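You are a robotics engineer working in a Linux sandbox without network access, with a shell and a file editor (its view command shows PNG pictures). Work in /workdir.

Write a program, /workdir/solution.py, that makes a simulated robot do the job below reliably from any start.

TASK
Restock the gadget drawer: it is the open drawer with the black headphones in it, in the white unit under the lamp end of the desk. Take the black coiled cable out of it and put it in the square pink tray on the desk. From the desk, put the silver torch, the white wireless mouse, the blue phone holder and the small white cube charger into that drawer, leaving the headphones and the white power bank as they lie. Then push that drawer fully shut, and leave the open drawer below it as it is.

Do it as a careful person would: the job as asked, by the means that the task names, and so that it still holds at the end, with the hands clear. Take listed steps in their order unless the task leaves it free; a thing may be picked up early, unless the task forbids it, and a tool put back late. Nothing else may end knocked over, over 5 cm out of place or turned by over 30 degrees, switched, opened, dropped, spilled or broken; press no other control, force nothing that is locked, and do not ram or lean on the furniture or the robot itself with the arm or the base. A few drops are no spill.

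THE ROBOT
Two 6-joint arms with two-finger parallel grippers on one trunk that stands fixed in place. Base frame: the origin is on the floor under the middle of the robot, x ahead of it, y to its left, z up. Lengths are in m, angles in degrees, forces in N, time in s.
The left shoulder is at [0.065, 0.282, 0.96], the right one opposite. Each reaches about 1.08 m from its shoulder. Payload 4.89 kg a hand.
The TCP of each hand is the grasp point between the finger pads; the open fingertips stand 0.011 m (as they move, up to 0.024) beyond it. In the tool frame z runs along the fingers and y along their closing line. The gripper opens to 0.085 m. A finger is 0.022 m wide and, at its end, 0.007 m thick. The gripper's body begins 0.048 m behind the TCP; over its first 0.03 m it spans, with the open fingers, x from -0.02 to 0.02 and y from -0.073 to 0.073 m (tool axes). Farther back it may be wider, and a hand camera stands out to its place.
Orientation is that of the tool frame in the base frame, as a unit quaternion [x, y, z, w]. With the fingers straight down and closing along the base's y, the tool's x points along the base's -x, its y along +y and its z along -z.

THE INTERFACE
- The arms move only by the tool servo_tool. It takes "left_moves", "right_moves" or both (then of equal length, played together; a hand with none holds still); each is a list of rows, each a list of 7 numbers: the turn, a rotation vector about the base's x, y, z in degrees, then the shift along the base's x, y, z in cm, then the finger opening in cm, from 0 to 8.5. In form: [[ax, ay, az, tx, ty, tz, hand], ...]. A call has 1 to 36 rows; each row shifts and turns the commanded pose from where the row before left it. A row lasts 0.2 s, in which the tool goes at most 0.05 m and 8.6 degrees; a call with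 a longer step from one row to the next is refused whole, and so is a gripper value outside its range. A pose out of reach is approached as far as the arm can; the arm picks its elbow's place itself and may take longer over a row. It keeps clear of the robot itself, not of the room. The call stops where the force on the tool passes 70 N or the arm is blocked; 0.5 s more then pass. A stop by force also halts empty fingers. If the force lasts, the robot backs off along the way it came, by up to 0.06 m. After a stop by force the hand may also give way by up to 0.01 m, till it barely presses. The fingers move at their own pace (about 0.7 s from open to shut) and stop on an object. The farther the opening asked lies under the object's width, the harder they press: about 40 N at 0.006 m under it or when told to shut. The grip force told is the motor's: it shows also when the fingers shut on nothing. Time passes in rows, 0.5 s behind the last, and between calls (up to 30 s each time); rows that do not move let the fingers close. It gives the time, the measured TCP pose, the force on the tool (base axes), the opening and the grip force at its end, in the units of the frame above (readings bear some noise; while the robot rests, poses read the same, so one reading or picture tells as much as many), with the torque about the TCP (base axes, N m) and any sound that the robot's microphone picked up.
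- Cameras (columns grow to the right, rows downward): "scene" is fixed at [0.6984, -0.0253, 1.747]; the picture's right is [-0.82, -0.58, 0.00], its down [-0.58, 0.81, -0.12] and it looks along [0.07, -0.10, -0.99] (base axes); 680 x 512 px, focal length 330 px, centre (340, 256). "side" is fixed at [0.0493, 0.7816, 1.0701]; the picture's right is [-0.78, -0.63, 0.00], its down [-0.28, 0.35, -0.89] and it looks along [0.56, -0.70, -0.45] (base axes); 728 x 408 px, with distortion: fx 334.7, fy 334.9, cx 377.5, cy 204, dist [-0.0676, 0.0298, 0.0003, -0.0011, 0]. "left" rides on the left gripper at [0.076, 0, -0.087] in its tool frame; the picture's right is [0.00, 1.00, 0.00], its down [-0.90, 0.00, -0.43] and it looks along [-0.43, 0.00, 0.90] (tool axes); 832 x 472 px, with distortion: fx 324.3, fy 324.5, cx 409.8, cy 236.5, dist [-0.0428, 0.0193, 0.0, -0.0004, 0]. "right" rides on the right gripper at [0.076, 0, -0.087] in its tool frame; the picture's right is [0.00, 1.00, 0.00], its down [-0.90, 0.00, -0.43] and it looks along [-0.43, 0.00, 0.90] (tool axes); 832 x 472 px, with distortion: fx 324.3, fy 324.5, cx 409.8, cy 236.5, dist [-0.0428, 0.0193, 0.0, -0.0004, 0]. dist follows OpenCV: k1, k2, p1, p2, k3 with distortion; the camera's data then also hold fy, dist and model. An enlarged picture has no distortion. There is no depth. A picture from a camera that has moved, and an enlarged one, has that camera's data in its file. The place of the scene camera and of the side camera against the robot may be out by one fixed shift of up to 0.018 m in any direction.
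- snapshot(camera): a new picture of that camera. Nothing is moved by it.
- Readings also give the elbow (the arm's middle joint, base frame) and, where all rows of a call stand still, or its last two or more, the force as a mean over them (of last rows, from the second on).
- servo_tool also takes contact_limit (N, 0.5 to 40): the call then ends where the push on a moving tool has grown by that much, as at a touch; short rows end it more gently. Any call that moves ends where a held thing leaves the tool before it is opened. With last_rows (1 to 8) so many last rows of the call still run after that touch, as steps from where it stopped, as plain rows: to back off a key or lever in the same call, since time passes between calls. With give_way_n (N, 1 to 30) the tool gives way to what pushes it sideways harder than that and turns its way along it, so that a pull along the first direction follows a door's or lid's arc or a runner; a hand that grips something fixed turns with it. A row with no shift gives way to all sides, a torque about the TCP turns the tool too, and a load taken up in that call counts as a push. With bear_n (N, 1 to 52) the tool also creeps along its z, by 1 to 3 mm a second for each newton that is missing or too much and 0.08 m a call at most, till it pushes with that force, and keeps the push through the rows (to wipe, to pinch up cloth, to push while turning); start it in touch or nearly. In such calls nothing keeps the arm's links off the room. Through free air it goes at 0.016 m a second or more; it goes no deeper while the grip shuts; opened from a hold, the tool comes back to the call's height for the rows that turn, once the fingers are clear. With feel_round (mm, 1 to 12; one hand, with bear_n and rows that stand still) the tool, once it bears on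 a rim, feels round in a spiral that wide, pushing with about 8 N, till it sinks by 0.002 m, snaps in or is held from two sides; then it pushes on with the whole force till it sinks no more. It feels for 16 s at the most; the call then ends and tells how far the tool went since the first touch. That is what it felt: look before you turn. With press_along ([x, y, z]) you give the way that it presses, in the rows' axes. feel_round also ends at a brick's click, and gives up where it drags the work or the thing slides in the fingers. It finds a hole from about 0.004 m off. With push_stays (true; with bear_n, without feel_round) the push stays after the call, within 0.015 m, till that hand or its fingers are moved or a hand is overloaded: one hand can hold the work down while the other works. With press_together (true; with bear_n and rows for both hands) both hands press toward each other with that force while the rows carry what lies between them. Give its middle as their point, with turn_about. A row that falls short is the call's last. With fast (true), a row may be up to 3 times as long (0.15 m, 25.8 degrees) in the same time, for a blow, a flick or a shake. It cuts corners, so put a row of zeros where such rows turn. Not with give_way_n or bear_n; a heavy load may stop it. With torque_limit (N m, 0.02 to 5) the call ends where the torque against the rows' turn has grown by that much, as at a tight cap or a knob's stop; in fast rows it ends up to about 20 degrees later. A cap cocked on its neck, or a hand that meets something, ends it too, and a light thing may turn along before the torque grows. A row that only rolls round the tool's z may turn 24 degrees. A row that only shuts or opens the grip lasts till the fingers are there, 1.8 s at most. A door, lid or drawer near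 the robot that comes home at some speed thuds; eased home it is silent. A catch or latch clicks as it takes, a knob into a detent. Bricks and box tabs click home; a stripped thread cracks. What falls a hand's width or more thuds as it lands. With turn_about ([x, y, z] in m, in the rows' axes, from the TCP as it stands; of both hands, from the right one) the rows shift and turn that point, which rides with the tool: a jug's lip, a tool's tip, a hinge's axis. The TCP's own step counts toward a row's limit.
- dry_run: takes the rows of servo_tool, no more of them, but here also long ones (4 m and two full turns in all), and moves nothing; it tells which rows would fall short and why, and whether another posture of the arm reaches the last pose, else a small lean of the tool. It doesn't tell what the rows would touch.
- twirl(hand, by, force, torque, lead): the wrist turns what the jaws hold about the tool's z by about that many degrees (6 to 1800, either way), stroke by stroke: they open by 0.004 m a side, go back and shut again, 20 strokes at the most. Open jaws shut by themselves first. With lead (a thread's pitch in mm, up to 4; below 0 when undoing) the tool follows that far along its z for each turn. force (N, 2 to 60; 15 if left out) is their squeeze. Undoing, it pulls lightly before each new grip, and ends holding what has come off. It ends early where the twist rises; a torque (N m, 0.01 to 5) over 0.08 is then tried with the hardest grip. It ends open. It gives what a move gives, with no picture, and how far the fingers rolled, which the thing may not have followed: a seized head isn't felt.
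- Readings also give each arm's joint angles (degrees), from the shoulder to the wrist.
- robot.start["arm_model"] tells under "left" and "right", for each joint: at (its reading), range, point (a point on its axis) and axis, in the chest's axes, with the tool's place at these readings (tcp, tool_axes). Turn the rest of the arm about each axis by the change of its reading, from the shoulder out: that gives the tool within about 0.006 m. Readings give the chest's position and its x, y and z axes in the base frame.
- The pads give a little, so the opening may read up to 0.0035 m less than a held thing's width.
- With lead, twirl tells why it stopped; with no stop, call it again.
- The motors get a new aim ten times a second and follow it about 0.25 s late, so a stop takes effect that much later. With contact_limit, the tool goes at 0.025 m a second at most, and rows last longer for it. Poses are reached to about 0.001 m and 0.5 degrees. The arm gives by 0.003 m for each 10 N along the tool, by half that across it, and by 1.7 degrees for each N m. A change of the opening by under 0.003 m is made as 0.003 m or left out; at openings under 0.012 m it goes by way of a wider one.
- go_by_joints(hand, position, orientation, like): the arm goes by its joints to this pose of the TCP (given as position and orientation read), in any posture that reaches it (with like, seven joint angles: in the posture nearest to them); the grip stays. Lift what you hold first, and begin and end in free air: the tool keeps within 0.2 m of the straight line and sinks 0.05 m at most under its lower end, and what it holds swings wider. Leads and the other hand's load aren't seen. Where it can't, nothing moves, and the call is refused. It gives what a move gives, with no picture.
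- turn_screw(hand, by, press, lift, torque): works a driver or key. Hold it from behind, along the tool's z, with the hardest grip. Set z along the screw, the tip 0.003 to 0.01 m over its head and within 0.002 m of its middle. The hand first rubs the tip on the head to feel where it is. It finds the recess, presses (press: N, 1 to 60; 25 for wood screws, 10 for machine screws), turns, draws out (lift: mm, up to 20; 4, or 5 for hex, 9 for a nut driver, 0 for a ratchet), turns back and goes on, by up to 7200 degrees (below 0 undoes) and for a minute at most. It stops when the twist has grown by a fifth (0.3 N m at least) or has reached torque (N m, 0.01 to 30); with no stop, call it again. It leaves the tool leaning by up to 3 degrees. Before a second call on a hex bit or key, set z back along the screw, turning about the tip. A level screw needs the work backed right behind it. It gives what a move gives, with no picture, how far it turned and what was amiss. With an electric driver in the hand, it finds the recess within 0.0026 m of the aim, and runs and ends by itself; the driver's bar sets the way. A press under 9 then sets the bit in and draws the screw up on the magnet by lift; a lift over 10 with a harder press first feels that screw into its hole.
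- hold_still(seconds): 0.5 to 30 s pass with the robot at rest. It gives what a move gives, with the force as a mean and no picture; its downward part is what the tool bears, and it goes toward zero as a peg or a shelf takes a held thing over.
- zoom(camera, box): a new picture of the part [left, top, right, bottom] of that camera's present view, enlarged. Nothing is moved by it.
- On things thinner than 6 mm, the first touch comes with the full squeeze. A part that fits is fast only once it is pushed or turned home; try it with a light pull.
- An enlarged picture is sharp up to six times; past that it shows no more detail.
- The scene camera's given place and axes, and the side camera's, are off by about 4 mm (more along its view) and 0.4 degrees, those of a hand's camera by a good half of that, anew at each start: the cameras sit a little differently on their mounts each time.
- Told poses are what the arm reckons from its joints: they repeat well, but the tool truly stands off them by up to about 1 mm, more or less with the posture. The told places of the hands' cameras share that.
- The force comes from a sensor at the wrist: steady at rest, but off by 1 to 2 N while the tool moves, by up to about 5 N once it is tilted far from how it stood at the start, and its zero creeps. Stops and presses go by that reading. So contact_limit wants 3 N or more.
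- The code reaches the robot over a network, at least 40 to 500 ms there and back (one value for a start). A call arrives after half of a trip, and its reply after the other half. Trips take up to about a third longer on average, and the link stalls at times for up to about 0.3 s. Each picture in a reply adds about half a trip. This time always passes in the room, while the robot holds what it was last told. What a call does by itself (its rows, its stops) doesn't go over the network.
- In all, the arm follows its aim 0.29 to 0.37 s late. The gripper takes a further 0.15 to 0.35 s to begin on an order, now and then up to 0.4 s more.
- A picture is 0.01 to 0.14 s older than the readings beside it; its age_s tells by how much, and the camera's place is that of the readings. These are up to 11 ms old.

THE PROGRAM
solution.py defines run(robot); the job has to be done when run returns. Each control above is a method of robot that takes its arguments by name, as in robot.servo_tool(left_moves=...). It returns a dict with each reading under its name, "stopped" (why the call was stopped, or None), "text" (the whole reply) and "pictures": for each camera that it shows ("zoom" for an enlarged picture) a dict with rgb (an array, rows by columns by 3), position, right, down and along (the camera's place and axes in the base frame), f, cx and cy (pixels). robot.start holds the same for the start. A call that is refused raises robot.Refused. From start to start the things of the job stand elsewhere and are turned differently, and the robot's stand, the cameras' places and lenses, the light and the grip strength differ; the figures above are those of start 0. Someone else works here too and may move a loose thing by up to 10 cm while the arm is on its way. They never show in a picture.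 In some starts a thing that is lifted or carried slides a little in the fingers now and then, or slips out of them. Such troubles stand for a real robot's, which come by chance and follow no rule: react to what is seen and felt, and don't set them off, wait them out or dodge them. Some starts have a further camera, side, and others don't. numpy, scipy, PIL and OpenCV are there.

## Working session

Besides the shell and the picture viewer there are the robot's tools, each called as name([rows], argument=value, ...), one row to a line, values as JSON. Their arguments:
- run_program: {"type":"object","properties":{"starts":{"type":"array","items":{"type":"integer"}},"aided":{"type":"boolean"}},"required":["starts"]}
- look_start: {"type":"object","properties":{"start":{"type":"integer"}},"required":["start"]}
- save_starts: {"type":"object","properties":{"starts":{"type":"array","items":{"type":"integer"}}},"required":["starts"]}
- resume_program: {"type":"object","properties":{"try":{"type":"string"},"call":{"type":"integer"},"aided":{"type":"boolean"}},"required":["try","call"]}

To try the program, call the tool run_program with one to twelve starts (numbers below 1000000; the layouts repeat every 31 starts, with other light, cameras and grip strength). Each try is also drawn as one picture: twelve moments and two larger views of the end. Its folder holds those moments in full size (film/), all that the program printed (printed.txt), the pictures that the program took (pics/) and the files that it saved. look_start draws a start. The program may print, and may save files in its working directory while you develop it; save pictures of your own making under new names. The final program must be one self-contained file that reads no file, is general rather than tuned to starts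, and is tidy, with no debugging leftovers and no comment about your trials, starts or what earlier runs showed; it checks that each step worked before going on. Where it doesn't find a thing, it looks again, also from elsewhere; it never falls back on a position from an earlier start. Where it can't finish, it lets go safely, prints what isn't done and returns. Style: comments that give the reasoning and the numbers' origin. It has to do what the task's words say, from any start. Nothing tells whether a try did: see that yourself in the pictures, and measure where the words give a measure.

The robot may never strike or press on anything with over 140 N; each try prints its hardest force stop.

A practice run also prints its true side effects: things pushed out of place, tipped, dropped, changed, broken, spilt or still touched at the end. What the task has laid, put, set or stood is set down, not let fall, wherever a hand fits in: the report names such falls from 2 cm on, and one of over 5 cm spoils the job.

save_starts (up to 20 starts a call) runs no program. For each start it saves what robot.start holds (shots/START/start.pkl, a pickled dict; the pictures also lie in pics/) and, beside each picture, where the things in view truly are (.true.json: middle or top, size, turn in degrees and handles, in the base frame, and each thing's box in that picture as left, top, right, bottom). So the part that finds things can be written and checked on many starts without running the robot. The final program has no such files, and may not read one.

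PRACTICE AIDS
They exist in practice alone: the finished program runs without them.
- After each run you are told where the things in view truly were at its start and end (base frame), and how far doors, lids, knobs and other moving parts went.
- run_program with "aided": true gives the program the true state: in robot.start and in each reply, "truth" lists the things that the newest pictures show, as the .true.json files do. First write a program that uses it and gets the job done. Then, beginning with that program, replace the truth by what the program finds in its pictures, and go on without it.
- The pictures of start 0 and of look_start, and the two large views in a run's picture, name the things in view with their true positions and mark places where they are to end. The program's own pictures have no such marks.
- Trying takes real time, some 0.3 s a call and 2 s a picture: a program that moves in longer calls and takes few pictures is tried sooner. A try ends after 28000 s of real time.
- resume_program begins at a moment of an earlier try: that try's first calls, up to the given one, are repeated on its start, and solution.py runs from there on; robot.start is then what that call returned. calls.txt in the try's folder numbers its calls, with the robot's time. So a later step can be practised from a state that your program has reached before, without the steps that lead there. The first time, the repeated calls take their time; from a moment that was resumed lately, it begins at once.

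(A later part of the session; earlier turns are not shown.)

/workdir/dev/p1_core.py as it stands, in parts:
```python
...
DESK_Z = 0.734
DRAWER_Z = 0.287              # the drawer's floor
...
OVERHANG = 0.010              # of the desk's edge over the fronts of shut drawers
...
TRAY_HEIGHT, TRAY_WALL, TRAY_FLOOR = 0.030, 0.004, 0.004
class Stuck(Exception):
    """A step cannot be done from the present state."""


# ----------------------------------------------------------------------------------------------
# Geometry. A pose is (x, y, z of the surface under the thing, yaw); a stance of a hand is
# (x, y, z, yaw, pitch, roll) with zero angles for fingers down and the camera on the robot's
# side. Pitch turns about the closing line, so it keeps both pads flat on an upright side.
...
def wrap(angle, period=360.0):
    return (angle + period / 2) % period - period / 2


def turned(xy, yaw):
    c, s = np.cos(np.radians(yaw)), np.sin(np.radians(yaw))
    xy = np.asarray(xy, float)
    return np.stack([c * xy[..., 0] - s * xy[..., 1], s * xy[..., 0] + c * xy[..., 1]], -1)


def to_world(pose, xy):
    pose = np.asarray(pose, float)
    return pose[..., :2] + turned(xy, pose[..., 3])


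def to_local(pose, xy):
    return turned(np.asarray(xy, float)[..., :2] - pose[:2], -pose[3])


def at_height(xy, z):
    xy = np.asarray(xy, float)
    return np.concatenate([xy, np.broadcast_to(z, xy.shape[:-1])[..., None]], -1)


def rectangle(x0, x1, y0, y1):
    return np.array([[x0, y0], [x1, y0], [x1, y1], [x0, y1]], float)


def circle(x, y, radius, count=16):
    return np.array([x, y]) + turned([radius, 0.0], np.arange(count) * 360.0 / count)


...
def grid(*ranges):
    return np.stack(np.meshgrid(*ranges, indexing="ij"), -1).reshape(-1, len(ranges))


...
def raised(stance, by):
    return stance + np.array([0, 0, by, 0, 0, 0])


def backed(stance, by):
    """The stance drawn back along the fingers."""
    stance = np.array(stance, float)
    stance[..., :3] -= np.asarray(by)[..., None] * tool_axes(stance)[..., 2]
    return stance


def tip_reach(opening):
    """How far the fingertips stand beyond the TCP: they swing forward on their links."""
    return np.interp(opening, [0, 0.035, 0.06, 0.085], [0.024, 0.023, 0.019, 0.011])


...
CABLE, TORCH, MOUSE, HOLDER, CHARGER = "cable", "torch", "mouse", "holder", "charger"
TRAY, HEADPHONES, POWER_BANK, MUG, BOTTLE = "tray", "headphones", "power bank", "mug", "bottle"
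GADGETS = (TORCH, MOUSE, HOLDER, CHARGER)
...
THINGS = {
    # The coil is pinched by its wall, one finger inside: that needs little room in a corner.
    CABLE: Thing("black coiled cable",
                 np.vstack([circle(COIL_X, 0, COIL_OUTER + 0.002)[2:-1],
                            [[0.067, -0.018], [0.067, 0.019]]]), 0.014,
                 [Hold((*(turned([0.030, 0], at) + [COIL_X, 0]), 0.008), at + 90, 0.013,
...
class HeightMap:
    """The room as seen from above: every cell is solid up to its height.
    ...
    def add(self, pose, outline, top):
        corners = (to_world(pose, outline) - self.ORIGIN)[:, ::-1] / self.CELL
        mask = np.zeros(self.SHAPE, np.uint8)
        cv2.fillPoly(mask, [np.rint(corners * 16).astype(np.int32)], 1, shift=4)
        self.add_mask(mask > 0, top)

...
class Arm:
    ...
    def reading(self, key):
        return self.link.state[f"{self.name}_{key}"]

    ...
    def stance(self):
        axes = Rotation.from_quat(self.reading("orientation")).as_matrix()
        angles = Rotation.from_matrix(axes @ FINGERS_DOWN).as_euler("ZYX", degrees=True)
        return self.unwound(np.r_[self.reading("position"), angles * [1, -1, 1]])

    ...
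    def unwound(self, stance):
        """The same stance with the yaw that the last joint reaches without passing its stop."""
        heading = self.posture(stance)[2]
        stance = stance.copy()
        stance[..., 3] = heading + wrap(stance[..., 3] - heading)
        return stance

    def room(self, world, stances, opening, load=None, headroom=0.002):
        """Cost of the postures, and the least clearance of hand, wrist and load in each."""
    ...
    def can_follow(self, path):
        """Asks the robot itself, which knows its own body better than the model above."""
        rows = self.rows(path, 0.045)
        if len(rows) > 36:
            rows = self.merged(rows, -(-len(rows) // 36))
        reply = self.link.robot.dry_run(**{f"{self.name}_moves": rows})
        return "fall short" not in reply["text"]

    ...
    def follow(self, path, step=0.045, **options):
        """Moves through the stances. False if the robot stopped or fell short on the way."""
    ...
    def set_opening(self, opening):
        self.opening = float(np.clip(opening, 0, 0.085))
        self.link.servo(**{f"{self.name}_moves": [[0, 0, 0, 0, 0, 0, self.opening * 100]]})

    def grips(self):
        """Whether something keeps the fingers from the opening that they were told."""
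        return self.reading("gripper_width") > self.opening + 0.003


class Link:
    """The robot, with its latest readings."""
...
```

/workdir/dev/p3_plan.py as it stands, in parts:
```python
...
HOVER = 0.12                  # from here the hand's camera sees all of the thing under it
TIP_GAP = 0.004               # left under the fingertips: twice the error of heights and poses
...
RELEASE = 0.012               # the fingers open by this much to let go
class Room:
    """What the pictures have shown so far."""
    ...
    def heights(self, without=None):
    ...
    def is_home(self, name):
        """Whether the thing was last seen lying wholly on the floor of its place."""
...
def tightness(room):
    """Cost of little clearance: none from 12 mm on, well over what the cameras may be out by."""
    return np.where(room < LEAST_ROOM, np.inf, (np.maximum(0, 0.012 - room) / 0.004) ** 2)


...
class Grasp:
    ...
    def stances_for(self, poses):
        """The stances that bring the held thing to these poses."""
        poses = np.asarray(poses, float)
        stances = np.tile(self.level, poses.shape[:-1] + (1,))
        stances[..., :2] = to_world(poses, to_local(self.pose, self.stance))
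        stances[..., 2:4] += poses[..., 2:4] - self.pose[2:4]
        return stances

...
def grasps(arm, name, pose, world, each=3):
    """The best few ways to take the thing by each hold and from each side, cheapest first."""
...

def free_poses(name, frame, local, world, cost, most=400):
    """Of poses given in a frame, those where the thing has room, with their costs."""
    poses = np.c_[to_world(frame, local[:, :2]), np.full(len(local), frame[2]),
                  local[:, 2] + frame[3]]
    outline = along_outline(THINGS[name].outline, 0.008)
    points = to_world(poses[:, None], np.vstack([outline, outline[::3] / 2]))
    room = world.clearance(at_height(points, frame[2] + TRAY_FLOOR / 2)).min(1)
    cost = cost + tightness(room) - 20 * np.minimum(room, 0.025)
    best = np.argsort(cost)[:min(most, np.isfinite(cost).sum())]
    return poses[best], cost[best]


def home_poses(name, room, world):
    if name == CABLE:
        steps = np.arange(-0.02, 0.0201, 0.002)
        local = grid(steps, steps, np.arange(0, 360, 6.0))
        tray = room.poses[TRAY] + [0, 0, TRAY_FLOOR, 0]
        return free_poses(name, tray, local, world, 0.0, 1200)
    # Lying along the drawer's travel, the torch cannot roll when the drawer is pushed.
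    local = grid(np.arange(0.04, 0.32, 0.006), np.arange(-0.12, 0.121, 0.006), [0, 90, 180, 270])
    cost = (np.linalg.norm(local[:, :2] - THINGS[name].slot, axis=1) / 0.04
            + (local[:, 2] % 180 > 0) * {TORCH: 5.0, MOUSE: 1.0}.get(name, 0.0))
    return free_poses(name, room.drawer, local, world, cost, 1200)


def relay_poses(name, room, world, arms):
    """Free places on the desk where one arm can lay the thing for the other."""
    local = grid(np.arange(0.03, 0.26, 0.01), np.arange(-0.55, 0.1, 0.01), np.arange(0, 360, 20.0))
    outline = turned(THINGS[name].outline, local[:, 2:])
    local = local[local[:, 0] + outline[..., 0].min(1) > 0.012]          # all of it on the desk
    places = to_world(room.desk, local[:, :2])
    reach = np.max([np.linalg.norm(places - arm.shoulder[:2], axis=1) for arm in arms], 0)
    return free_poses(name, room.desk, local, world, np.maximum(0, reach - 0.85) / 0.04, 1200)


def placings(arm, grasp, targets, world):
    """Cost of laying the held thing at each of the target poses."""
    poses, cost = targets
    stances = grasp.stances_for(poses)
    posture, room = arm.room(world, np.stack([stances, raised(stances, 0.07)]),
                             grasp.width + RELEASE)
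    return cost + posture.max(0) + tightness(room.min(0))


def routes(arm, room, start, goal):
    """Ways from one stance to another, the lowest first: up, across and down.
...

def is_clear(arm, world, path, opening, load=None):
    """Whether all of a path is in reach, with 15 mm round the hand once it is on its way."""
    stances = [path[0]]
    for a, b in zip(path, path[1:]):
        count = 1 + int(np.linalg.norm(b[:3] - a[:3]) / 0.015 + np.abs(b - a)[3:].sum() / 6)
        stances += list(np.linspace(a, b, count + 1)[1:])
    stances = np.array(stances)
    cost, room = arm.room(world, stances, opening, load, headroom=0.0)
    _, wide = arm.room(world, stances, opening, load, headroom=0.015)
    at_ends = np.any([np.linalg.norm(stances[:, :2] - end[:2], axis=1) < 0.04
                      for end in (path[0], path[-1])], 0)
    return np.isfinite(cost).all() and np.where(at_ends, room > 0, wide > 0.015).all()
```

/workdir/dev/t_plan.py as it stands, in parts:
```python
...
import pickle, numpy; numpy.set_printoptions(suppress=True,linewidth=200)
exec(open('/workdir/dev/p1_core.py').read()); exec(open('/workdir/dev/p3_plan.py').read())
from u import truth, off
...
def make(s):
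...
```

```bash
cd /workdir; cat > dev/t_dbg.py <<'E'
import sys; sys.argv=sys.argv[:1]+sys.argv[1:]
exec(open('/workdir/dev/t_plan.py').read().split("if __name__")[0])
s=int(sys.argv[1]); arms,room=make(s); arm=arms[0]; name=CABLE
world=room.heights(name); tg=home_poses(name,room,world)
out=[]
for g in grasps(arm,name,room.poses[name],world):
    c=placings(arm,g,tg,world); print(g.stance.round(3),round(g.cost,1),c.min().round(1))
    if np.isfinite(c.min()): out.append((g.cost+c.min(),g,tg[0][c.argmin()]))
out.sort(key=lambda o:o[0]); c,g,t=out[0]
p=next(routes(arm,room,raised(g.stance,.05),raised(g.stances_for(t),.07)))
st=np.vstack([np.linspace(a,b,4) for a,b in zip(p,p[1:])])
cost,r=arm.room(world,st,g.width,g.load,0); _,w=arm.room(world,st,g.width,g.load,0.015)
print(np.c_[st,cost,r,w].round(3))
E
python3 dev/t_dbg.py 17 | tail -32; python3 dev/t_dbg.py 25 | tail -30
```

```text
[ 0.468  0.313  0.317 87.    28.    -0.   ] 1.8 7.1
[  0.47    0.33    0.317 297.    -28.     -0.   ] 1.9 7.0
[  0.448   0.296   0.317  -3.    -28.     -0.   ] 2.0 0.3
[  0.472   0.327   0.317 117.     35.     -0.   ] 3.0 4.4
[  0.467   0.344   0.317 -33.    -35.     -0.   ] 3.5 7.1
[   0.467    0.344    0.317 -213.      35.      -0.   ] 4.4 3.1
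[  0.468   0.325   0.315 267.      0.     -0.   ] 4.5 3.8
[  0.455   0.298   0.317 237.    -35.     -0.   ] 8.6 1.4
[[  0.442   0.297   0.367  -3.    -14.      0.      0.      0.      0.   ]
 [  0.442   0.297   0.418  -3.    -14.      0.      0.      0.      0.   ]
 [  0.442   0.297   0.469  -3.    -14.      0.      0.      0.19    0.   ]
 [  0.442   0.297   0.52   -3.    -14.      0.      0.      0.198   0.198]
 [  0.442   0.297   0.52   -3.    -14.      0.      0.      0.198   0.198]
 [  0.488   0.281   0.52   -3.    -14.      0.      0.      0.152   0.152]
 [  0.534   0.266   0.52   -3.    -14.      0.      0.      0.106   0.106]
 [  0.58    0.25    0.52   -3.    -14.      0.      0.      0.06    0.06 ]
 [  0.58    0.25    0.52   -3.    -14.      0.      0.      0.06    0.06 ]
 [  0.58    0.25    0.63   -3.    -14.      0.      0.      0.088   0.088]
 [  0.58    0.25    0.74   -3.    -14.      0.      0.      0.128   0.128]
 [  0.58    0.25    0.85   -3.    -14.      0.      0.      0.317   0.317]
 [  0.58    0.25    0.85   -3.    -14.      0.      0.      0.317   0.317]
 [  0.633   0.223   0.85   16.5   -14.      0.      0.      0.27    0.27 ]
 [  0.687   0.197   0.85   36.    -14.      0.      0.      0.229   0.229]
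 [  0.74    0.17    0.85   55.5   -14.      0.      0.      0.203   0.203]
 [  0.74    0.17    0.85   55.5   -14.      0.      0.      0.203   0.203]
 [  0.785   0.102   0.85   75.    -14.      0.      0.      0.219   0.219]
 [  0.829   0.033   0.85   94.5   -14.      0.      0.023   0.241   0.241]
 [  0.874  -0.035   0.85  114.    -14.      0.      0.305   0.266   0.266]
 [  0.874  -0.035   0.85  114.    -14.      0.      0.305   0.266   0.266]
 [  0.874  -0.036   0.846 114.    -14.      0.      0.306   0.265   0.265]
 [  0.874  -0.037   0.842 114.    -14.      0.      0.307   0.267   0.267]
 [  0.875  -0.038   0.838 114.    -14.      0.      0.308   0.267   0.267]]
[  0.42    0.36    0.317  59.    -14.     -0.   ] 2.8 1.1
[  0.389   0.337   0.317 -31.    -35.     -0.   ] 9.1 2.2
[  0.389   0.337   0.317 149.     35.     -0.   ] 10.1 1.1
[  0.403   0.4     0.317 359.    -28.     -0.   ] 10.8 0.4
[  0.397   0.4     0.317 179.     14.     -0.   ] 11.0 0.0
[  0.403   0.4     0.317 179.     28.     -0.   ] 12.1 0.0
[[   0.41     0.347    0.367 -151.      14.       0.       1.156    0.       0.   ]
 [   0.41     0.347    0.418 -151.      14.       0.       1.156    0.       0.   ]
 [   0.41     0.347    0.469 -151.      14.       0.       1.156    0.214    0.   ]
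 [   0.41     0.347    0.52  -151.      14.       0.       1.156    0.214    0.214]
 [   0.41     0.347    0.52  -151.      14.       0.       1.156    0.214    0.214]
 [   0.467    0.331    0.52  -151.      14.       0.       1.031    0.158    0.158]
 [   0.523    0.316    0.52  -151.      14.       0.       0.94     0.102    0.102]
 [   0.58     0.3      0.52  -151.      14.       0.       0.87     0.046    0.046]
 [   0.58     0.3      0.52  -151.      14.       0.       0.87     0.046    0.046]
 [   0.58     0.3      0.63  -151.      14.       0.       0.87     0.046    0.046]
 [   0.58     0.3      0.74  -151.      14.       0.       0.87     0.094    0.094]
 [   0.58     0.3      0.85  -151.      14.       0.       0.87     0.268    0.268]
 [   0.58     0.3      0.85  -151.      14.       0.       0.87     0.268    0.268]
 [   0.633    0.273    0.85  -131.833   14.       0.       0.353    0.234    0.234]
 [   0.687    0.247    0.85  -112.667   14.       0.       0.06     0.213    0.213]
 [   0.74     0.22     0.85   -93.5     14.       0.       0.       0.201    0.201]
 [   0.74     0.22     0.85   -93.5     14.       0.       0.       0.201    0.201]
 [   0.795    0.146    0.85   -74.333   14.       0.       0.       0.217    0.217]
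 [   0.85     0.071    0.85   -55.167   14.       0.       0.       0.235    0.235]
 [   0.905   -0.003    0.85   -36.      14.       0.       0.003    0.264    0.264]
 [   0.905   -0.003    0.85   -36.      14.       0.       0.003    0.264    0.264]
 [   0.906   -0.004    0.846  -36.      14.       0.       0.007    0.264    0.264]
 [   0.907   -0.005    0.842  -36.      14.       0.       0.012    0.265    0.265]
 [   0.908   -0.005    0.838  -36.      14.       0.       0.019    0.265    0.265]]
```

```bash
cd /workdir; python3 - <<'E'
p='dev/p3_plan.py'; s=open(p).read()
a=s.index('def is_clear(')
s=s[:a]+'''def is_clear(arm, world, path, opening, load=None):
    """Whether all of a path is in reach, with 15 mm round the hand once it is on its way."""
    stances = [path[0]]
    for a, b in zip(path, path[1:]):
        count = 1 + int(np.linalg.norm(b[:3] - a[:3]) / 0.015 + np.abs(b - a)[3:].sum() / 6)
        stances += list(np.linspace(a, b, count + 1)[1:])
    stances = np.array(stances)
    cost, room = arm.room(world, stances[1:], opening, load, headroom=0.015)
    # Straight over its ends the way is as free as the ends are, and those are checked apart.
    at_ends = np.any([(np.linalg.norm(stances[1:, :2] - end[:2], axis=1) < 0.03)
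                      & (abs(stances[1:, 3:] - end[3:]).sum(1) < 8)
                      for end in (path[0], path[-1])], 0)
    return np.isfinite(cost).all() and (at_ends | (room > 0.015)).all()


def route(arm, room, world, start, goal, opening, load=None, accept=lambda path: True):
    for path in routes(arm, room, start, goal):
        if is_clear(arm, world, path, opening, load) and accept(path):
            return path
    return None


def transfers(arm, name, pose, targets, world):
    """(cost, grasp, target) for moving a thing with one arm, cheapest first."""
    found = []
    for grasp in grasps(arm, name, pose, world):
        # A hand that has come to look keeps its stance unless another is clearly better.
        turn = abs(arm.unwound(grasp.stance) - arm.stance)[3:].sum()
        cost = grasp.cost + min(turn / 30, 1.5)
        if not len(targets[0]) or found and cost + targets[1][0] > min(found)[0] + 3:
            continue
        costs = cost + placings(arm, grasp, targets, world)
        if np.isfinite(costs.min()):
            found.append((costs.min(), len(found), grasp, targets[0][costs.argmin()]))
    return [(cost, grasp, target) for cost, _, grasp, target in sorted(found)]


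def lifted(arm, grasp, world):
    """The stance just after the pick: up, and a little away from whatever the thing lay against."""
    shifts = np.vstack([[0, 0], circle(0, 0, 0.006, 8)])
    stances = raised(grasp.stance, 0.006) + np.c_[shifts, np.zeros((len(shifts), 4))]
    cost, room = arm.room(world, stances, grasp.width, grasp.load)
    return stances[np.argmin(cost - 1000 * np.minimum(room, 0.006))]
'''
a=s.index('def relay_poses('); b=s.index('def placings(')
s=s[:a]+'''def relay_poses(name, room, world, giver, taker):
    """Free places on the desk where one arm can lay the thing and the other can take it."""
    local = grid(np.arange(0.03, 0.26, 0.01), np.arange(-0.55, 0.1, 0.01), np.arange(0, 360, 20.0))
    outline = turned(THINGS[name].outline, local[:, 2:])
    local = local[local[:, 0] + outline[..., 0].min(1) > 0.012]          # all of it on the desk
    places = to_world(room.desk, local[:, :2])
    reach = np.max([np.linalg.norm(places - arm.shoulder[:2], axis=1) for arm in (giver, taker)], 0)
    poses, cost = free_poses(name, room.desk, local, world, np.maximum(0, reach - 0.85) / 0.04, 600)
    hold = THINGS[name].holds[0]
    points = at_height(to_world(poses, hold.point[:2]), DESK_Z + tip_reach(hold.width) + TIP_GAP)
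    taking = np.full(len(poses), np.inf)
    for flip, pitch in itertools.product((0, 180), (-28, -14, 0, 14, 28)):
        stances = np.c_[points, poses[:, 3] + hold.turn + flip, np.tile([pitch, 0], (len(poses), 1))]
        posture, space = taker.room(world, stances, min(hold.width + 0.024, 0.085))
        taking = np.minimum(taking, posture + tightness(space) + (pitch / 25) ** 2)
    best = np.argsort(cost + taking)[:np.isfinite(taking).sum()]
    return poses[best], (cost + taking)[best]


'''+s[b:]
s=s.replace("def free_poses(name, frame, local, world, cost, most=400):","def free_poses(name, frame, local, world, cost, most=1200):").replace(", 0.0, 1200)",", 0.0)").replace("world, cost, 1200)","world, cost)")
open(p,'w').write(s)
E
cat > dev/p4_job.py <<'E'


# ----------------------------------------------------------------------------------------------
# The job
# ----------------------------------------------------------------------------------------------
TOUCH = 4.0                   # N: over the 1 to 2 N that the wrist sensor is off by in motion
ATTEMPTS = 10                 # for each thing; a relay, a slip or a moved thing each use up one
LOOK_Z = 1.02                 # the fingertips then pass over the bottle, the tallest thing


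class Job:
    def __init__(self, robot):
        self.link = Link(robot)
        self.left, self.right = self.arms = Arm("left", self.link), Arm("right", self.link)
        self.room = Room()
        self.eyes = Eyes(self.link, self.room)
        self.failed_grasps = []
        self.drawer_shut = False

    # Moving ---------------------------------------------------------------------------------
    def travel(self, arm, goal, held=None, without=None):
        world = self.room.heights(held.name if held else without)
        path = route(arm, self.room, world, arm.stance, np.array(goal, float),
                     held.width if held else arm.opening, held.load if held else None,
                     arm.can_follow)
        if path is None:
            raise Stuck(f"the {arm.name} hand has no clear way")
        self.move(arm, path[1:], held)

    def move(self, arm, path, held=None, step=0.045):
        done = arm.follow(path, step)
        self.check_grip(arm, held)
        if not done:
            raise Stuck(f"the {arm.name} hand was stopped on its way")

    def check_grip(self, arm, held):
        if held and not arm.grips():
            raise Stuck(f"the {THINGS[held.name].title} slipped out of the fingers")

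    def park(self, arm):
        goal = np.array([0.45, 1.3 * arm.shoulder[1], 1.0, 0, 0, 0])
        if np.linalg.norm(arm.stance[:3] - goal[:3]) > 0.01:
            self.travel(arm, goal)

    def make_room_for(self, arm):
        self.park(self.right if arm is self.left else self.left)

    # Looking --------------------------------------------------------------------------------
    def views_from(self, arm, stances):
        """Pictures from those of the stances that the hand can get to."""
        self.make_room_for(arm)
        arm.opening = 0.085
        views = []
        for stance in stances:
            try:
                self.travel(arm, stance)
            except Stuck:
                continue
            views.append(self.eyes.look(arm))
        return views

    def find_furniture(self):
        """From high over where the robot faces, so no knowledge of the room is needed."""
        views = self.eyes.start_views()
        for x, y, pitch in [(0.60, 0.25, -22), (0.68, 0.25, 0), (0.62, 0.10, -10), (0.62, 0.40, -10)]:
            self.move(self.left, [np.array([x, y, LOOK_Z, 0, pitch, 0])])
            views.append(self.eyes.look(self.left))
            if pitch > -20 and self.eyes.find_furniture(views):
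                return
        raise Stuck("the desk and its open drawer were not found")

    def survey_desk(self, ahead=0.05, pitch=15):
        """Both cameras see the whole desk, at a slant: from straight above, it glares."""
        views = []
        for arm, places in ((self.left, (0.05, -0.17, -0.38)), (self.right, (-0.3, -0.55, -0.77))):
            stances = [np.r_[to_world(self.room.desk, [ahead, y]), LOOK_Z, self.room.desk[3], pitch, 0]
                       for y in places]
            views += self.views_from(arm, stances)
        self.eyes.survey_desk(views)

    def survey_drawer(self, side=0.0):
        stances = [np.r_[to_world(self.room.drawer, [x, side]), z, self.room.drawer[3], pitch, 0]
                   for x, z, pitch in [(0.24, 0.72, -22), (0.22, 0.55, -15)]]
        self.eyes.survey_drawer(self.views_from(self.left, stances))

    def search(self, name, near=None):
        """Looks for a thing first where it was last known to be, then everywhere, twice over."""
        surveys = [self.survey_desk, self.survey_drawer]
        if near is not None and to_local(self.room.desk, near)[0] < 0:
            surveys.reverse()
        for survey in surveys + [lambda: self.survey_desk(0.12, 5), lambda: self.survey_drawer(0.06),
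                                 lambda: self.survey_desk(-0.02, 25)]:
            if name in self.room.poses:
                return
            survey()
        if name not in self.room.poses:
            raise Lost(f"the {THINGS[name].title} was not found")

    # Taking and laying ----------------------------------------------------------------------
    def targets(self, arm, name, world):
        """Only the left arm reaches into the drawer; the right one lays things where it can."""
        if arm is self.left:
            return home_poses(name, self.room, world)
        return relay_poses(name, self.room, world, self.right, self.left)

    def plan(self, name):
        world, pose = self.room.heights(name), self.room.poses[name]
        options = []
        for arm, extra in ((self.left, 0.0), (self.right, 5.0)):
            if not options or options[0][0] > extra:
                options += [(cost + extra + 4 * self.failures_like(grasp), arm, grasp, target)
                            for cost, grasp, target
                            in transfers(arm, name, pose, self.targets(arm, name, world), world)]
                options.sort(key=lambda option: option[0])
        for _, arm, grasp, target in options:
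            if route(arm, self.room, world, raised(grasp.stance, 0.05),
                     raised(grasp.stances_for(target), 0.07), grasp.width, grasp.load):
                return arm, grasp
        raise Stuck(f"neither arm can take the {THINGS[name].title} where it lies")

    def failures_like(self, grasp):
        return sum(np.linalg.norm(stance[:3] - grasp.stance[:3]) < 0.012
                   and abs(wrap(stance - grasp.stance)[3:]).sum() < 20
                   for stance in self.failed_grasps)

    def approach(self, name):
        """Brings a hand just over the thing, planning anew as long as it is seen elsewhere."""
        arm, grasp = self.plan(name)
        for _ in range(5):
            self.failed_grasps.append(grasp.stance)
            self.make_room_for(arm)
            arm.opening = 0.085
            self.travel(arm, backed(grasp.stance, HOVER))
            self.look_again(arm, name)
            self.failed_grasps.pop()
            came, (arm, grasp) = arm, self.plan(name)
            change = abs(arm.unwound(backed(grasp.stance, HOVER)) - came.stance)
            if arm is came and change[:3].max() < 0.04 and change[3:].max() < 20:
                # A last look from just over it shows whether it has been moved meanwhile.
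                arm.opening = grasp.opening
                self.move(arm, [backed(grasp.stance, THINGS[name].height + 0.02)], step=0.03)
                if self.eyes.still_there(name, self.eyes.look(arm)):
                    return arm, grasp
                self.move(arm, [backed(grasp.stance, HOVER)])
        raise Stuck(f"the {THINGS[name].title} is not seen twice in one place")

    def look_again(self, arm, name):
        self.eyes.update(self.eyes.look(arm), name)
        if name not in self.room.poses:
            raise Stuck(f"the {THINGS[name].title} is not where it was")

    def take(self, name):
        arm, grasp = self.approach(name)
        self.failed_grasps.append(grasp.stance)
        arm.follow([grasp.stance], 0.004, contact_limit=TOUCH)
        if np.linalg.norm(arm.stance[:3] - grasp.stance[:3]) > 0.005:
            raise Stuck(f"the fingers met something on their way to the {THINGS[name].title}")
        arm.set_opening(grasp.width - 0.013)
        if not -0.006 < arm.reading("gripper_width") - grasp.width < 0.005:
            raise Stuck(f"the fingers did not close on the {THINGS[name].title} as they should")
        self.failed_grasps.pop()
        grasp.stance = arm.stance
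        grasp.pose = np.r_[grasp.pose[:3], grasp.pose[3]]
        del self.room.poses[name]
        clear = lifted(arm, grasp, self.room.heights())
        self.move(arm, [clear, raised(clear, 0.044)], grasp, step=0.015)
        return arm, grasp

    def lay(self, arm, held):
        """Sets the held thing down by touch; where it meets something too high, tries beside."""
        blocked, looked = [], False
        for _ in range(8):
            world = self.room.heights()
            poses, cost = self.targets(arm, held.name, world)
            for pose in blocked:
                apart = np.linalg.norm(poses[:, :2] - pose[:2], axis=1)
                cost = cost + 6 * (apart < (0.005 if held.name == CABLE else 0.025))
            turn = abs(wrap(held.stances_for(poses)[:, 3] - arm.stance[3]))
            cost = placings(arm, held, (poses, cost + looked * np.minimum(turn / 30, 1.5)), world)
            if not np.isfinite(cost).any():
                break
            target = poses[cost.argmin()]
            stance = held.stances_for(target)
            above = raised(stance, 0.07)
            change = abs(arm.unwound(above) - arm.stance)
            if not looked or change[:3].max() > 0.04 or change[3:].max() > 20:
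                self.travel(arm, above, held)
                self.eyes.update_holding(self.eyes.look(arm, held), held)
                looked = True
                continue
            self.move(arm, [above, raised(stance, 0.04)], held, step=0.02)
            arm.follow([raised(stance, -0.006)], 0.004, contact_limit=TOUCH)
            self.check_grip(arm, held)
            # It may have slid down in the fingers, but not by as much as any obstacle is high.
            if arm.stance[2] - stance[2] < 0.011:
                self.release(arm, held, target)
                return
            blocked.append(target)
            looked = False
        raise Stuck(f"no free place was found for the {THINGS[held.name].title}")

    def release(self, arm, held, target):
        stance = arm.stance
        arm.set_opening(arm.reading("gripper_width") + RELEASE)
        self.room.poses[held.name] = target
        self.move(arm, [raised(stance, 0.05)], step=0.015)
        self.move(arm, [backed(raised(stance, 0.05), HOVER - 0.04)])
        self.eyes.confirm(self.eyes.look(arm), held.name)

    def let_go(self):
        """Leaves both hands empty and clear; what one still holds is set down under it."""
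        for arm in self.arms:
            start = arm.stance
            if arm.grips():
                over_desk = to_local(self.room.desk, start)[0] > 0
                floor = (DESK_Z if over_desk else DRAWER_Z) + 0.02
                arm.follow([raised(start, floor - start[2])], 0.005, contact_limit=TOUCH)
            if arm.opening < 0.085:
                arm.set_opening(max(arm.opening, arm.reading("gripper_width")) + RELEASE)
                height = arm.stance[2] - (DESK_Z if start[2] > DESK_Z else DRAWER_Z)
                arm.follow([raised(arm.stance, max(0.0, 0.11 - height))], 0.02)

    def bring(self, name):
        """Brings a thing to its place, and says whether it was seen or felt to lie there."""
        near = None
        for _ in range(ATTEMPTS):
            arm = None
            try:
                for needed in (name, TRAY)[:1 + (name == CABLE)]:
                    self.search(needed, near)
                if self.room.is_home(name):
                    break
                near = self.room.poses[name]
                arm, held = self.take(name)
                self.lay(arm, held)
            except Lost as trouble:
                print(trouble)
                break
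            except Stuck as trouble:
                print(f"{trouble}; trying again")
                near = near if arm is None else arm.stance
                self.let_go()
                self.room.poses.pop(name, None)
        return self.room.is_home(name)

    # Shutting the drawer --------------------------------------------------------------------
    def shut_drawer(self):
        arm, drawer = self.left, self.room.drawer
        shut = to_local(drawer, self.room.desk)[0] + OVERHANG        # where its face ends up

        def at(x, z, pitch):
            return np.r_[to_world(drawer, [x, 0.0]), z, drawer[3], pitch, 0]

        # The wrist has to stay off the robot's own plate, so the hand comes down leaning back.
        self.make_room_for(arm)
        arm.opening = 0.0
        world = self.room.heights()
        self.travel(arm, at(min(0.15, shut - 0.17), 0.53, -15))
        for gap, pitch in itertools.product((0.045, 0.035), (-15, -30, -38)):
            path = [arm.stance, at(0.08, 0.48, pitch), at(-gap, 0.46, pitch), at(-gap, 0.385, 0)]
            if arm.can_follow(path):
                self.move(arm, path[1:], step=0.03)
                break
        else:
            raise Stuck("the hand cannot get in front of the drawer")
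        # The side of the fingers pushes until the wrist nears the desk, then their tips do.
        side, tips = 0.011, 0.025
        self.move(arm, [at(0.0, 0.385, 0)], step=0.004)
        self.move(arm, [at(shut - 0.15 - side, 0.385, 0)], step=0.01)
        self.move(arm, [at(shut - 0.20, 0.385, 0), at(shut - 0.20, 0.36, 45)], step=0.02)
        self.move(arm, [at(shut - 0.165, 0.36, 45)], step=0.005)
        self.move(arm, [at(shut - tips - 0.012, 0.36, 45)], step=0.01)
        # Eased home, and pressed harder only if it stops short of the unit's face.
        for push in (15, 30, 40):
            arm.follow([at(shut - tips + 0.015, 0.36, 45)], 0.0012, contact_limit=push)
            self.drawer_shut = to_local(drawer, arm.stance)[0] + tips > shut - 0.005
            if self.drawer_shut:
                break
        self.move(arm, [at(shut - 0.16, 0.40, 45), at(shut - 0.19, 0.56, 0)], step=0.03)
        self.drawer_shut &= self.eyes.sees_drawer_shut(self.eyes.look(arm))

    # All of it ------------------------------------------------------------------------------
    def work(self):
        self.find_furniture()
        self.survey_desk()
        self.survey_drawer()
        for name in (CABLE, *GADGETS):
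            self.bring(name)
        # A thing that was in the way may be gone by now, and one laid down may have been moved.
        self.eyes.confirm_all(self.views_from(self.left, [
            np.r_[to_world(self.room.desk, [0.05, -0.3]), LOOK_Z, self.room.desk[3], 15, 0],
            np.r_[to_world(self.room.drawer, [0.22, 0]), 0.6, self.room.drawer[3], -15, 0]]))
        if all([self.bring(name) for name in (CABLE, *GADGETS)]):
            self.shut_drawer()

    def undone(self):
        places = {name: "pink tray" if name == CABLE else "drawer" for name in (CABLE, *GADGETS)}
        return ([f"the {THINGS[name].title} is not in the {place}"
                 for name, place in places.items() if not self.room.is_home(name)]
                + ["the drawer is not shut"] * (not self.drawer_shut))


def run(robot):
    job = Job(robot)
    try:
        job.work()
        for arm in job.arms:
            job.park(arm)
    except (Stuck, robot.Refused) as trouble:
        print(f"Giving up: {trouble}")
        if job.room.desk is not None:
            job.let_go()
    undone = job.undone()
    print("Not done: " + "; ".join(undone) if undone else "The drawer is restocked and shut.")
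E
cat > dev/p2_vision.py <<'E'


class View:
    def __init__(self, picture):
        self.picture = picture


class Eyes:
    def __init__(self, link, room):
        self.link, self.room = link, room

    def start_views(self):
        return []

    def look(self, arm, held=None):
        return View(self.link.robot.snapshot(camera=arm.name)["pictures"][arm.name])
E
cat > dev/aid.py <<'E'


# ============================ dev only: logging and truth ============================
import pickle as _pk, sys as _sys
np.set_printoptions(suppress=True, linewidth=200, precision=4)
_N = {CABLE:'coiled cable',TORCH:'torch',MOUSE:'white wireless mouse',HOLDER:'blue phone holder',CHARGER:'small white charger',TRAY:'pink tray',MUG:'mug',BOTTLE:'water bottle',HEADPHONES:'headphones',POWER_BANK:'power bank'}
def _things(reply):
    t = reply.get('truth')
    if t is None: return {}
    t = t['things'] if isinstance(t, dict) else t
    return {x['name']: x for x in t if 'centre' in x}
def _pose(T, name):
    t = T.get(_N[name])
    if t is None: return None
    yaw = t['yaw'] + {TRAY: 90}.get(name, 0)
    if name == HEADPHONES: yaw = 0
    z = t['foot_top_z'][0]
    for s in (DRAWER_Z, DESK_Z, DESK_Z + TRAY_FLOOR):
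        if abs(z - s) < 0.0021: z = s
    return np.array([*t['centre'][:2], z, yaw], float)

class _Robot:
    """counts calls, keeps the last snapshot's truth"""
    def __init__(s, robot):
        s._r, s.start, s.Refused, s.n, s.last = robot, robot.start, robot.Refused, 0, None
    def __getattr__(s, k):
        f = getattr(s._r, k)
        def call(**a):
            s.n += 1
            r = f(**a); s.last = r
            if k == 'servo_tool' and (r['stopped'] or 'heard' in r['text'] or 'out of reach' in r['text']):
                h = 'left' if 'left_moves' in a else 'right'
                print(f'   [{s.n}] t={r["clock"]} {h} at', r[h+'_position'], 'F', r[h+'_force'], 'w', r[h+'_gripper_width'], '|', str(r['stopped'])[:95], [l for l in r['text'].split('\n') if 'heard' in l or 'out of reach' in l])
            if k == 'dry_run' and 'fall short' in r['text']: print(f'   [{s.n}] dry:', r['text'][:200].replace('\n', ' '))
            return r
        return call

_LOG = []
_look0 = Eyes.look
def _look(self, arm, held=None, **k):
    view = _look0(self, arm, held, **k)
    rb = self.link.robot
    view.T = _things(rb.last)
    f = _sys._getframe(1); chain = []
    while f and len(chain) < 3:
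        chain.append(f.f_code.co_name); f = f.f_back
    names = [v for v in (_sys._getframe(1).f_locals.get('name'), getattr(_sys._getframe(1).f_locals.get('held'), 'name', None)) if v]
    _LOG.append(dict(n=rb.n, arm=arm.name, chain=chain, name=names[0] if names else None, truth=view.T, stance=arm.stance, width=arm.reading('gripper_width'),
        held=None if held is None else dict(name=held.name, pose=held.pose.copy(), stance=held.stance.copy(), width=held.width),
        state={k: v for k, v in self.link.state.items() if k not in ('pictures', 'truth', 'text', 'arm_model')},
        poses={k: v.copy() for k, v in self.room.poses.items()}, drawer=self.room.drawer, desk=self.room.desk))
    return view
Eyes.look = _look

def _trace(cls, name, show=lambda r: ''):
    f = getattr(cls, name)
    def g(self, *a, **k):
        r = f(self, *a, **k)
        print(f'[{self.link.robot.n}] t={self.link.state["clock"]} {name}', *[x for x in a if isinstance(x, str)], show(r))
        return r
    setattr(cls, name, g)
_g = lambda r: f'{r[0].name} stance {r[1].stance} open {r[1].opening:.3f} w {r[1].width} cost {r[1].cost:.1f} gripw {r[0].reading("gripper_width")}'
_trace(Job, 'plan', _g); _trace(Job, 'take', _g); _trace(Job, 'lay'); _trace(Job, 'bring', str); _trace(Job, 'shut_drawer')
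_trace(Job, 'survey_desk'); _trace(Job, 'survey_drawer'); _trace(Job, 'find_furniture')

if _AID:
    def _see(self, views, names):
        for name in names:
            for view in views[::-1]:
                p = _pose(view.T, name)
                if p is not None:
                    old = self.room.poses.get(name)
                    if old is not None and (np.linalg.norm(old[:3] - p[:3]) > 0.004 or abs(wrap(old[3] - p[3])) > 5):
                        print('      seen elsewhere:', name, old, '->', p, 'tilt', view.T[_N[name]]['tilt'])
                    if view.T[_N[name]]['tilt'] > 5: print('      TILTED', name, view.T[_N[name]])
                    self.room.poses[name] = p
                    break
    def _ff(self, views):
        d = views[-2].T['left unit middle drawer']
        x, y = d['centre'][0] - 0.608 + d['now'] - 0.41, d['centre'][1]
        self.room.desk = np.array([0.74 + x, y, DESK_Z, 0.]); self.room.drawer = np.array([0.75 + x - d['now'], y, DRAWER_Z, 0.])
        w = HeightMap(); o4 = np.array([x, y - .25, 0, 0])
        w.add(np.array([.87,.19,0,-20])+o4,rectangle(-.07,.07,-.012,.012),DESK_Z+.03)
        w.add(np.array([.84,.33,0,8])+o4,rectangle(-.04,.04,-.04,.04),DESK_Z+.03)
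        w.add(np.array([1.085,-.45,0,0])+o4,rectangle(-.04,.04,-.06,.06),DESK_Z+.03)
        w.add(np.array([1.02,0,0,0])+o4,rectangle(0,.4,-.35,.2),DESK_Z+.004)
        self.room.clutter = w.height
        print('drawer', self.room.drawer, d['now'])
        return True
    def _still(self, name, view):
        p, old = _pose(view.T, name), self.room.poses[name]
        ok = p is not None and np.linalg.norm(p[:2] - old[:2]) < 0.004 and abs(wrap(p[3] - old[3])) < 6
        if not ok: print('      moved after the hover look:', name, old, p)
        return ok
    def _hold(self, view, held):
        _see(self, [view], [n for n in _N if n != held.name])
        arm = [a for a in ('left', 'right') if a == _LOG[-1]['arm']][0]
        st, t = _LOG[-1]['stance'], view.T.get(_N[held.name])
        if t is None: print('      held thing not in truth'); return
        now = np.array([*t['centre'][:2], t['centre'][2] - t['size'][2] / 2, t['yaw']])
        exp = np.r_[st[:2] - turned(held.stance[:2] - held.pose[:2], st[3] - held.stance[3]), st[2] - held.stance[2] + held.pose[2], held.pose[3] + st[3] - held.stance[3]]
        d = now - exp; d[3] = wrap(d[3]); print('      in hand off by', d, 'tilt', t['tilt'])
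        if held.name == CABLE: held.pose, held.stance = np.r_[now[:2], exp[2], now[3]], st.copy()
    def _upd(self, view, name):
        if _pose(view.T, name) is None: self.room.poses.pop(name, None)
        _see(self, [view], _N)
    Eyes.find_furniture = _ff
    Eyes.survey_desk = Eyes.survey_drawer = Eyes.confirm_all = lambda self, views: _see(self, views, _N)
    Eyes.update = _upd
    Eyes.confirm = lambda self, view, name: _see(self, [view], _N)
    Eyes.still_there = _still
    Eyes.update_holding = _hold
    Eyes.sees_drawer_shut = lambda self, view: print('drawer now', [(k, v['now']) for k, v in view.T.items() if 'now' in v]) or True

_run0 = run
def run(robot):
    try:
        _run0(_Robot(robot))
    finally:
        _pk.dump(_LOG, open('log.pkl', 'wb'))
E
cat > dev/build.py <<'E'
import sys
mode=sys.argv[1]
s=''.join(open(f'/workdir/dev/{p}.py').read() for p in ('p1_core','p2_vision','p3_plan','p4_job'))
if mode!='final': s+=f'\n_AID={mode=="aid"}\n'+open('/workdir/dev/aid.py').read()
compile(s,'solution.py','exec')
open(sys.argv[2] if sys.argv[2:] else '/workdir/solution.py','w').write(s)
print(mode,len(s.split('\n')),'lines')
E
python3 - <<'E'
p='/workdir/dev/p1_core.py'; s=open(p).read()
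s=s.replace('''    """A step cannot be done from the present state."""
''','''    """A step cannot be done from the present state."""


class Lost(Stuck):
    """A thing is seen nowhere."""
''')
open(p,'w').write(s)
E
python3 dev/build.py aid
```

```text
aid 1085 lines
```

run_program(starts=[0], aided=true)

```text
start 0: the program ran to its end; ended at 336 s after 193 calls; force stops 0; side effects: none; picture: runs/009_start0/film.png
truly, at the start (base frame, m): coiled cable middle [0.413, 0.305, 0.294], turned -104.0 degrees; pink tray top [0.875, -0.07, 0.737], turned -90.0 degrees; torch middle [0.834, -0.46, 0.756], turned 18.0 degrees; inside of the left unit middle drawer top [0.625, 0.25, 0.287], turned -90.0 degrees; white wireless mouse middle [0.976, -0.226, 0.751], turned 101.0 degrees; blue phone holder middle [0.863, 0.039, 0.745], turned 4.0 degrees; small white charger middle [0.949, 0.114, 0.747], turned 153.0 degrees; left unit middle drawer middle [0.608, 0.25, 0.331], slid to 0.41 (shut 0.0, open 0.42); sticky notes middle [0.84, 0.33, 0.739], turned -82.0 degrees; lid middle [0.99, 0.36, 0.944], turned -90.0 degrees; marker pen middle [0.87, 0.19, 0.743], turned -20.0 degrees; water bottle middle [0.99, 0.36, 0.84], turned -90.0 degrees; pink tray middle [0.875, -0.07, 0.749], turned -90.0 degrees; mug middle [1.05, 0.25, 0.781], turned 50.0 degrees
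truly, at the end (base frame, m): coiled cable middle [0.87, -0.066, 0.745], turned 31.0 degrees; pink tray top [0.875, -0.07, 0.737], turned -90.0 degrees; torch middle [0.884, 0.317, 0.309], turned 0.0 degrees; white wireless mouse middle [1.0, 0.251, 0.304], turned 1.0 degrees; blue phone holder middle [0.88, 0.273, 0.298], turned -180.0 degrees; small white charger middle [0.993, 0.178, 0.3], turned -180.0 degrees; left unit middle drawer middle [1.018, 0.25, 0.331], slid to 0.0 (shut 0.0, open 0.42)
truly, parts that move: left unit middle drawer slides from 0 (shut) to 420 (open) mm: 410 at the start, -0 to 410 on the way, 0 at the end; wireless mouse scroll wheel turns from 0 (shut) to 360 (open) degrees: 0 at the start, 0 to 0 on the way, 0 at the end; tester key slides from 0 (shut) to 2 (open) mm: -0 at the start, -0 to -0 on the way, -0 at the end; battery charger switch slides from 0 (shut) to 12 (open) mm: 0 at the start, 0 to 0 on the way, 0 at the end; left unit second drawer slides from 0 (shut) to 420 (open) mm: 401.3 at the start, 401.3 to 401.3 on the way, 401.3 at the end; waste bin bail turns from 0 (shut) to 120 (open) degrees: -0 at the start, -0 to -0 on the way, -0 at the end; left unit top drawer slides from 0 (shut) to 420 (open) mm: 0 at the start, 0 to 0 on the way, 0 at the end; left unit fourth drawer slides from 0 (shut) to 420 (open) mm: 0 at the start, 0 to 0 on the way, 0 at the end
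.3 bring mouse True
[128] t=204.3 plan holder left stance [  0.8629   0.0405   0.7584 274.       7.       0.    ] open 0.083 w 0.059 cost 0.7 gripw 0.0719
[131] t=211.0 plan holder left stance [  0.8629   0.0405   0.7584 274.       7.       0.    ] open 0.083 w 0.059 cost 0.7 gripw 0.0853
[136] t=219.4 take holder left stance [  0.8634   0.0406   0.7592 -85.8641   7.1399   0.0667] open 0.083 w 0.059 cost 0.7 gripw 0.0592
      in hand off by [-0.0002  0.0002  0.0005  0.1456] tilt 0
   [142] t=234.8 left at [0.4636, 0.272, 0.3121] F [-0.3, -0.3, 1.0] w 0.0592 | stopped in row 13 (left hand): the force on the tool changed by as much as was asked; the comma []
[146] t=239.1 lay 
[146] t=239.1 bring holder True
[146] t=239.1 plan charger left stance [  0.9387   0.1192   0.7632 333.      14.       0.    ] open 0.052 w 0.028 cost 0.3 gripw 0.0713
[149] t=247.0 plan charger left stance [  0.9387   0.1192   0.7632 333.      14.       0.    ] open 0.052 w 0.028 cost 0.3 gripw 0.0853
[154] t=255.5 take charger left stance [  0.9392   0.1197   0.7627 -26.7692  13.8419  -0.1302] open 0.052 w 0.028 cost 0.3 gripw 0.0281
      in hand off by [0.0009 0.0005 0.0004 0.1376] tilt 0
   [159] t=266.4 left at [0.549, 0.1836, 0.3316] F [-0.4, 0.0, 0.2] w 0.0281 | stopped in row 9 (left hand): the force on the tool changed by as much as was asked; the comman []
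      in hand off by [0.001  0.0001 0.0004 0.7638] tilt 0
   [164] t=271.8 left at [0.5498, 0.1528, 0.3317] F [-0.5, 0.8, 0.5] w 0.0281 | stopped in row 9 (left hand): the force on the tool changed by as much as was asked; the comman []
      in hand off by [-0.0008  0.0006  0.0003 -0.0177] tilt 0
   [169] t=282.3 left at [0.5671, 0.1784, 0.3157] F [-0.5, 0.6, -0.3] w 0.0281 | stopped in row 13 (left hand): the force on the tool changed by as much as was asked; the comma []
[173] t=286.6 lay 
[173] t=286.6 bring charger True
[179] t=298.2 bring cable True
[179] t=298.2 bring torch True
[179] t=298.2 bring mouse True
[179] t=298.2 bring holder True
[179] t=298.2 bring charger True
   [188] t=322.7 left at [0.7132, 0.2508, 0.3603] F [-1.2, 1.0, -1.7] w 0.0 | None ['heard: thud']
   [189] t=326.7 left at [0.7254, 0.2506, 0.3604] F [-1.5, 1.1, -1.9] w 0.0 | stopped in row 17 (left hand): the force on the tool changed by as much as was asked; the comma []
drawer now [('left unit middle drawer', 0.0), ('watch band box lid', -0.0), ('left unit second drawer', 0.4013)]
[191] t=330.0 shut_drawer 
The drawer is restocked and shut.
```

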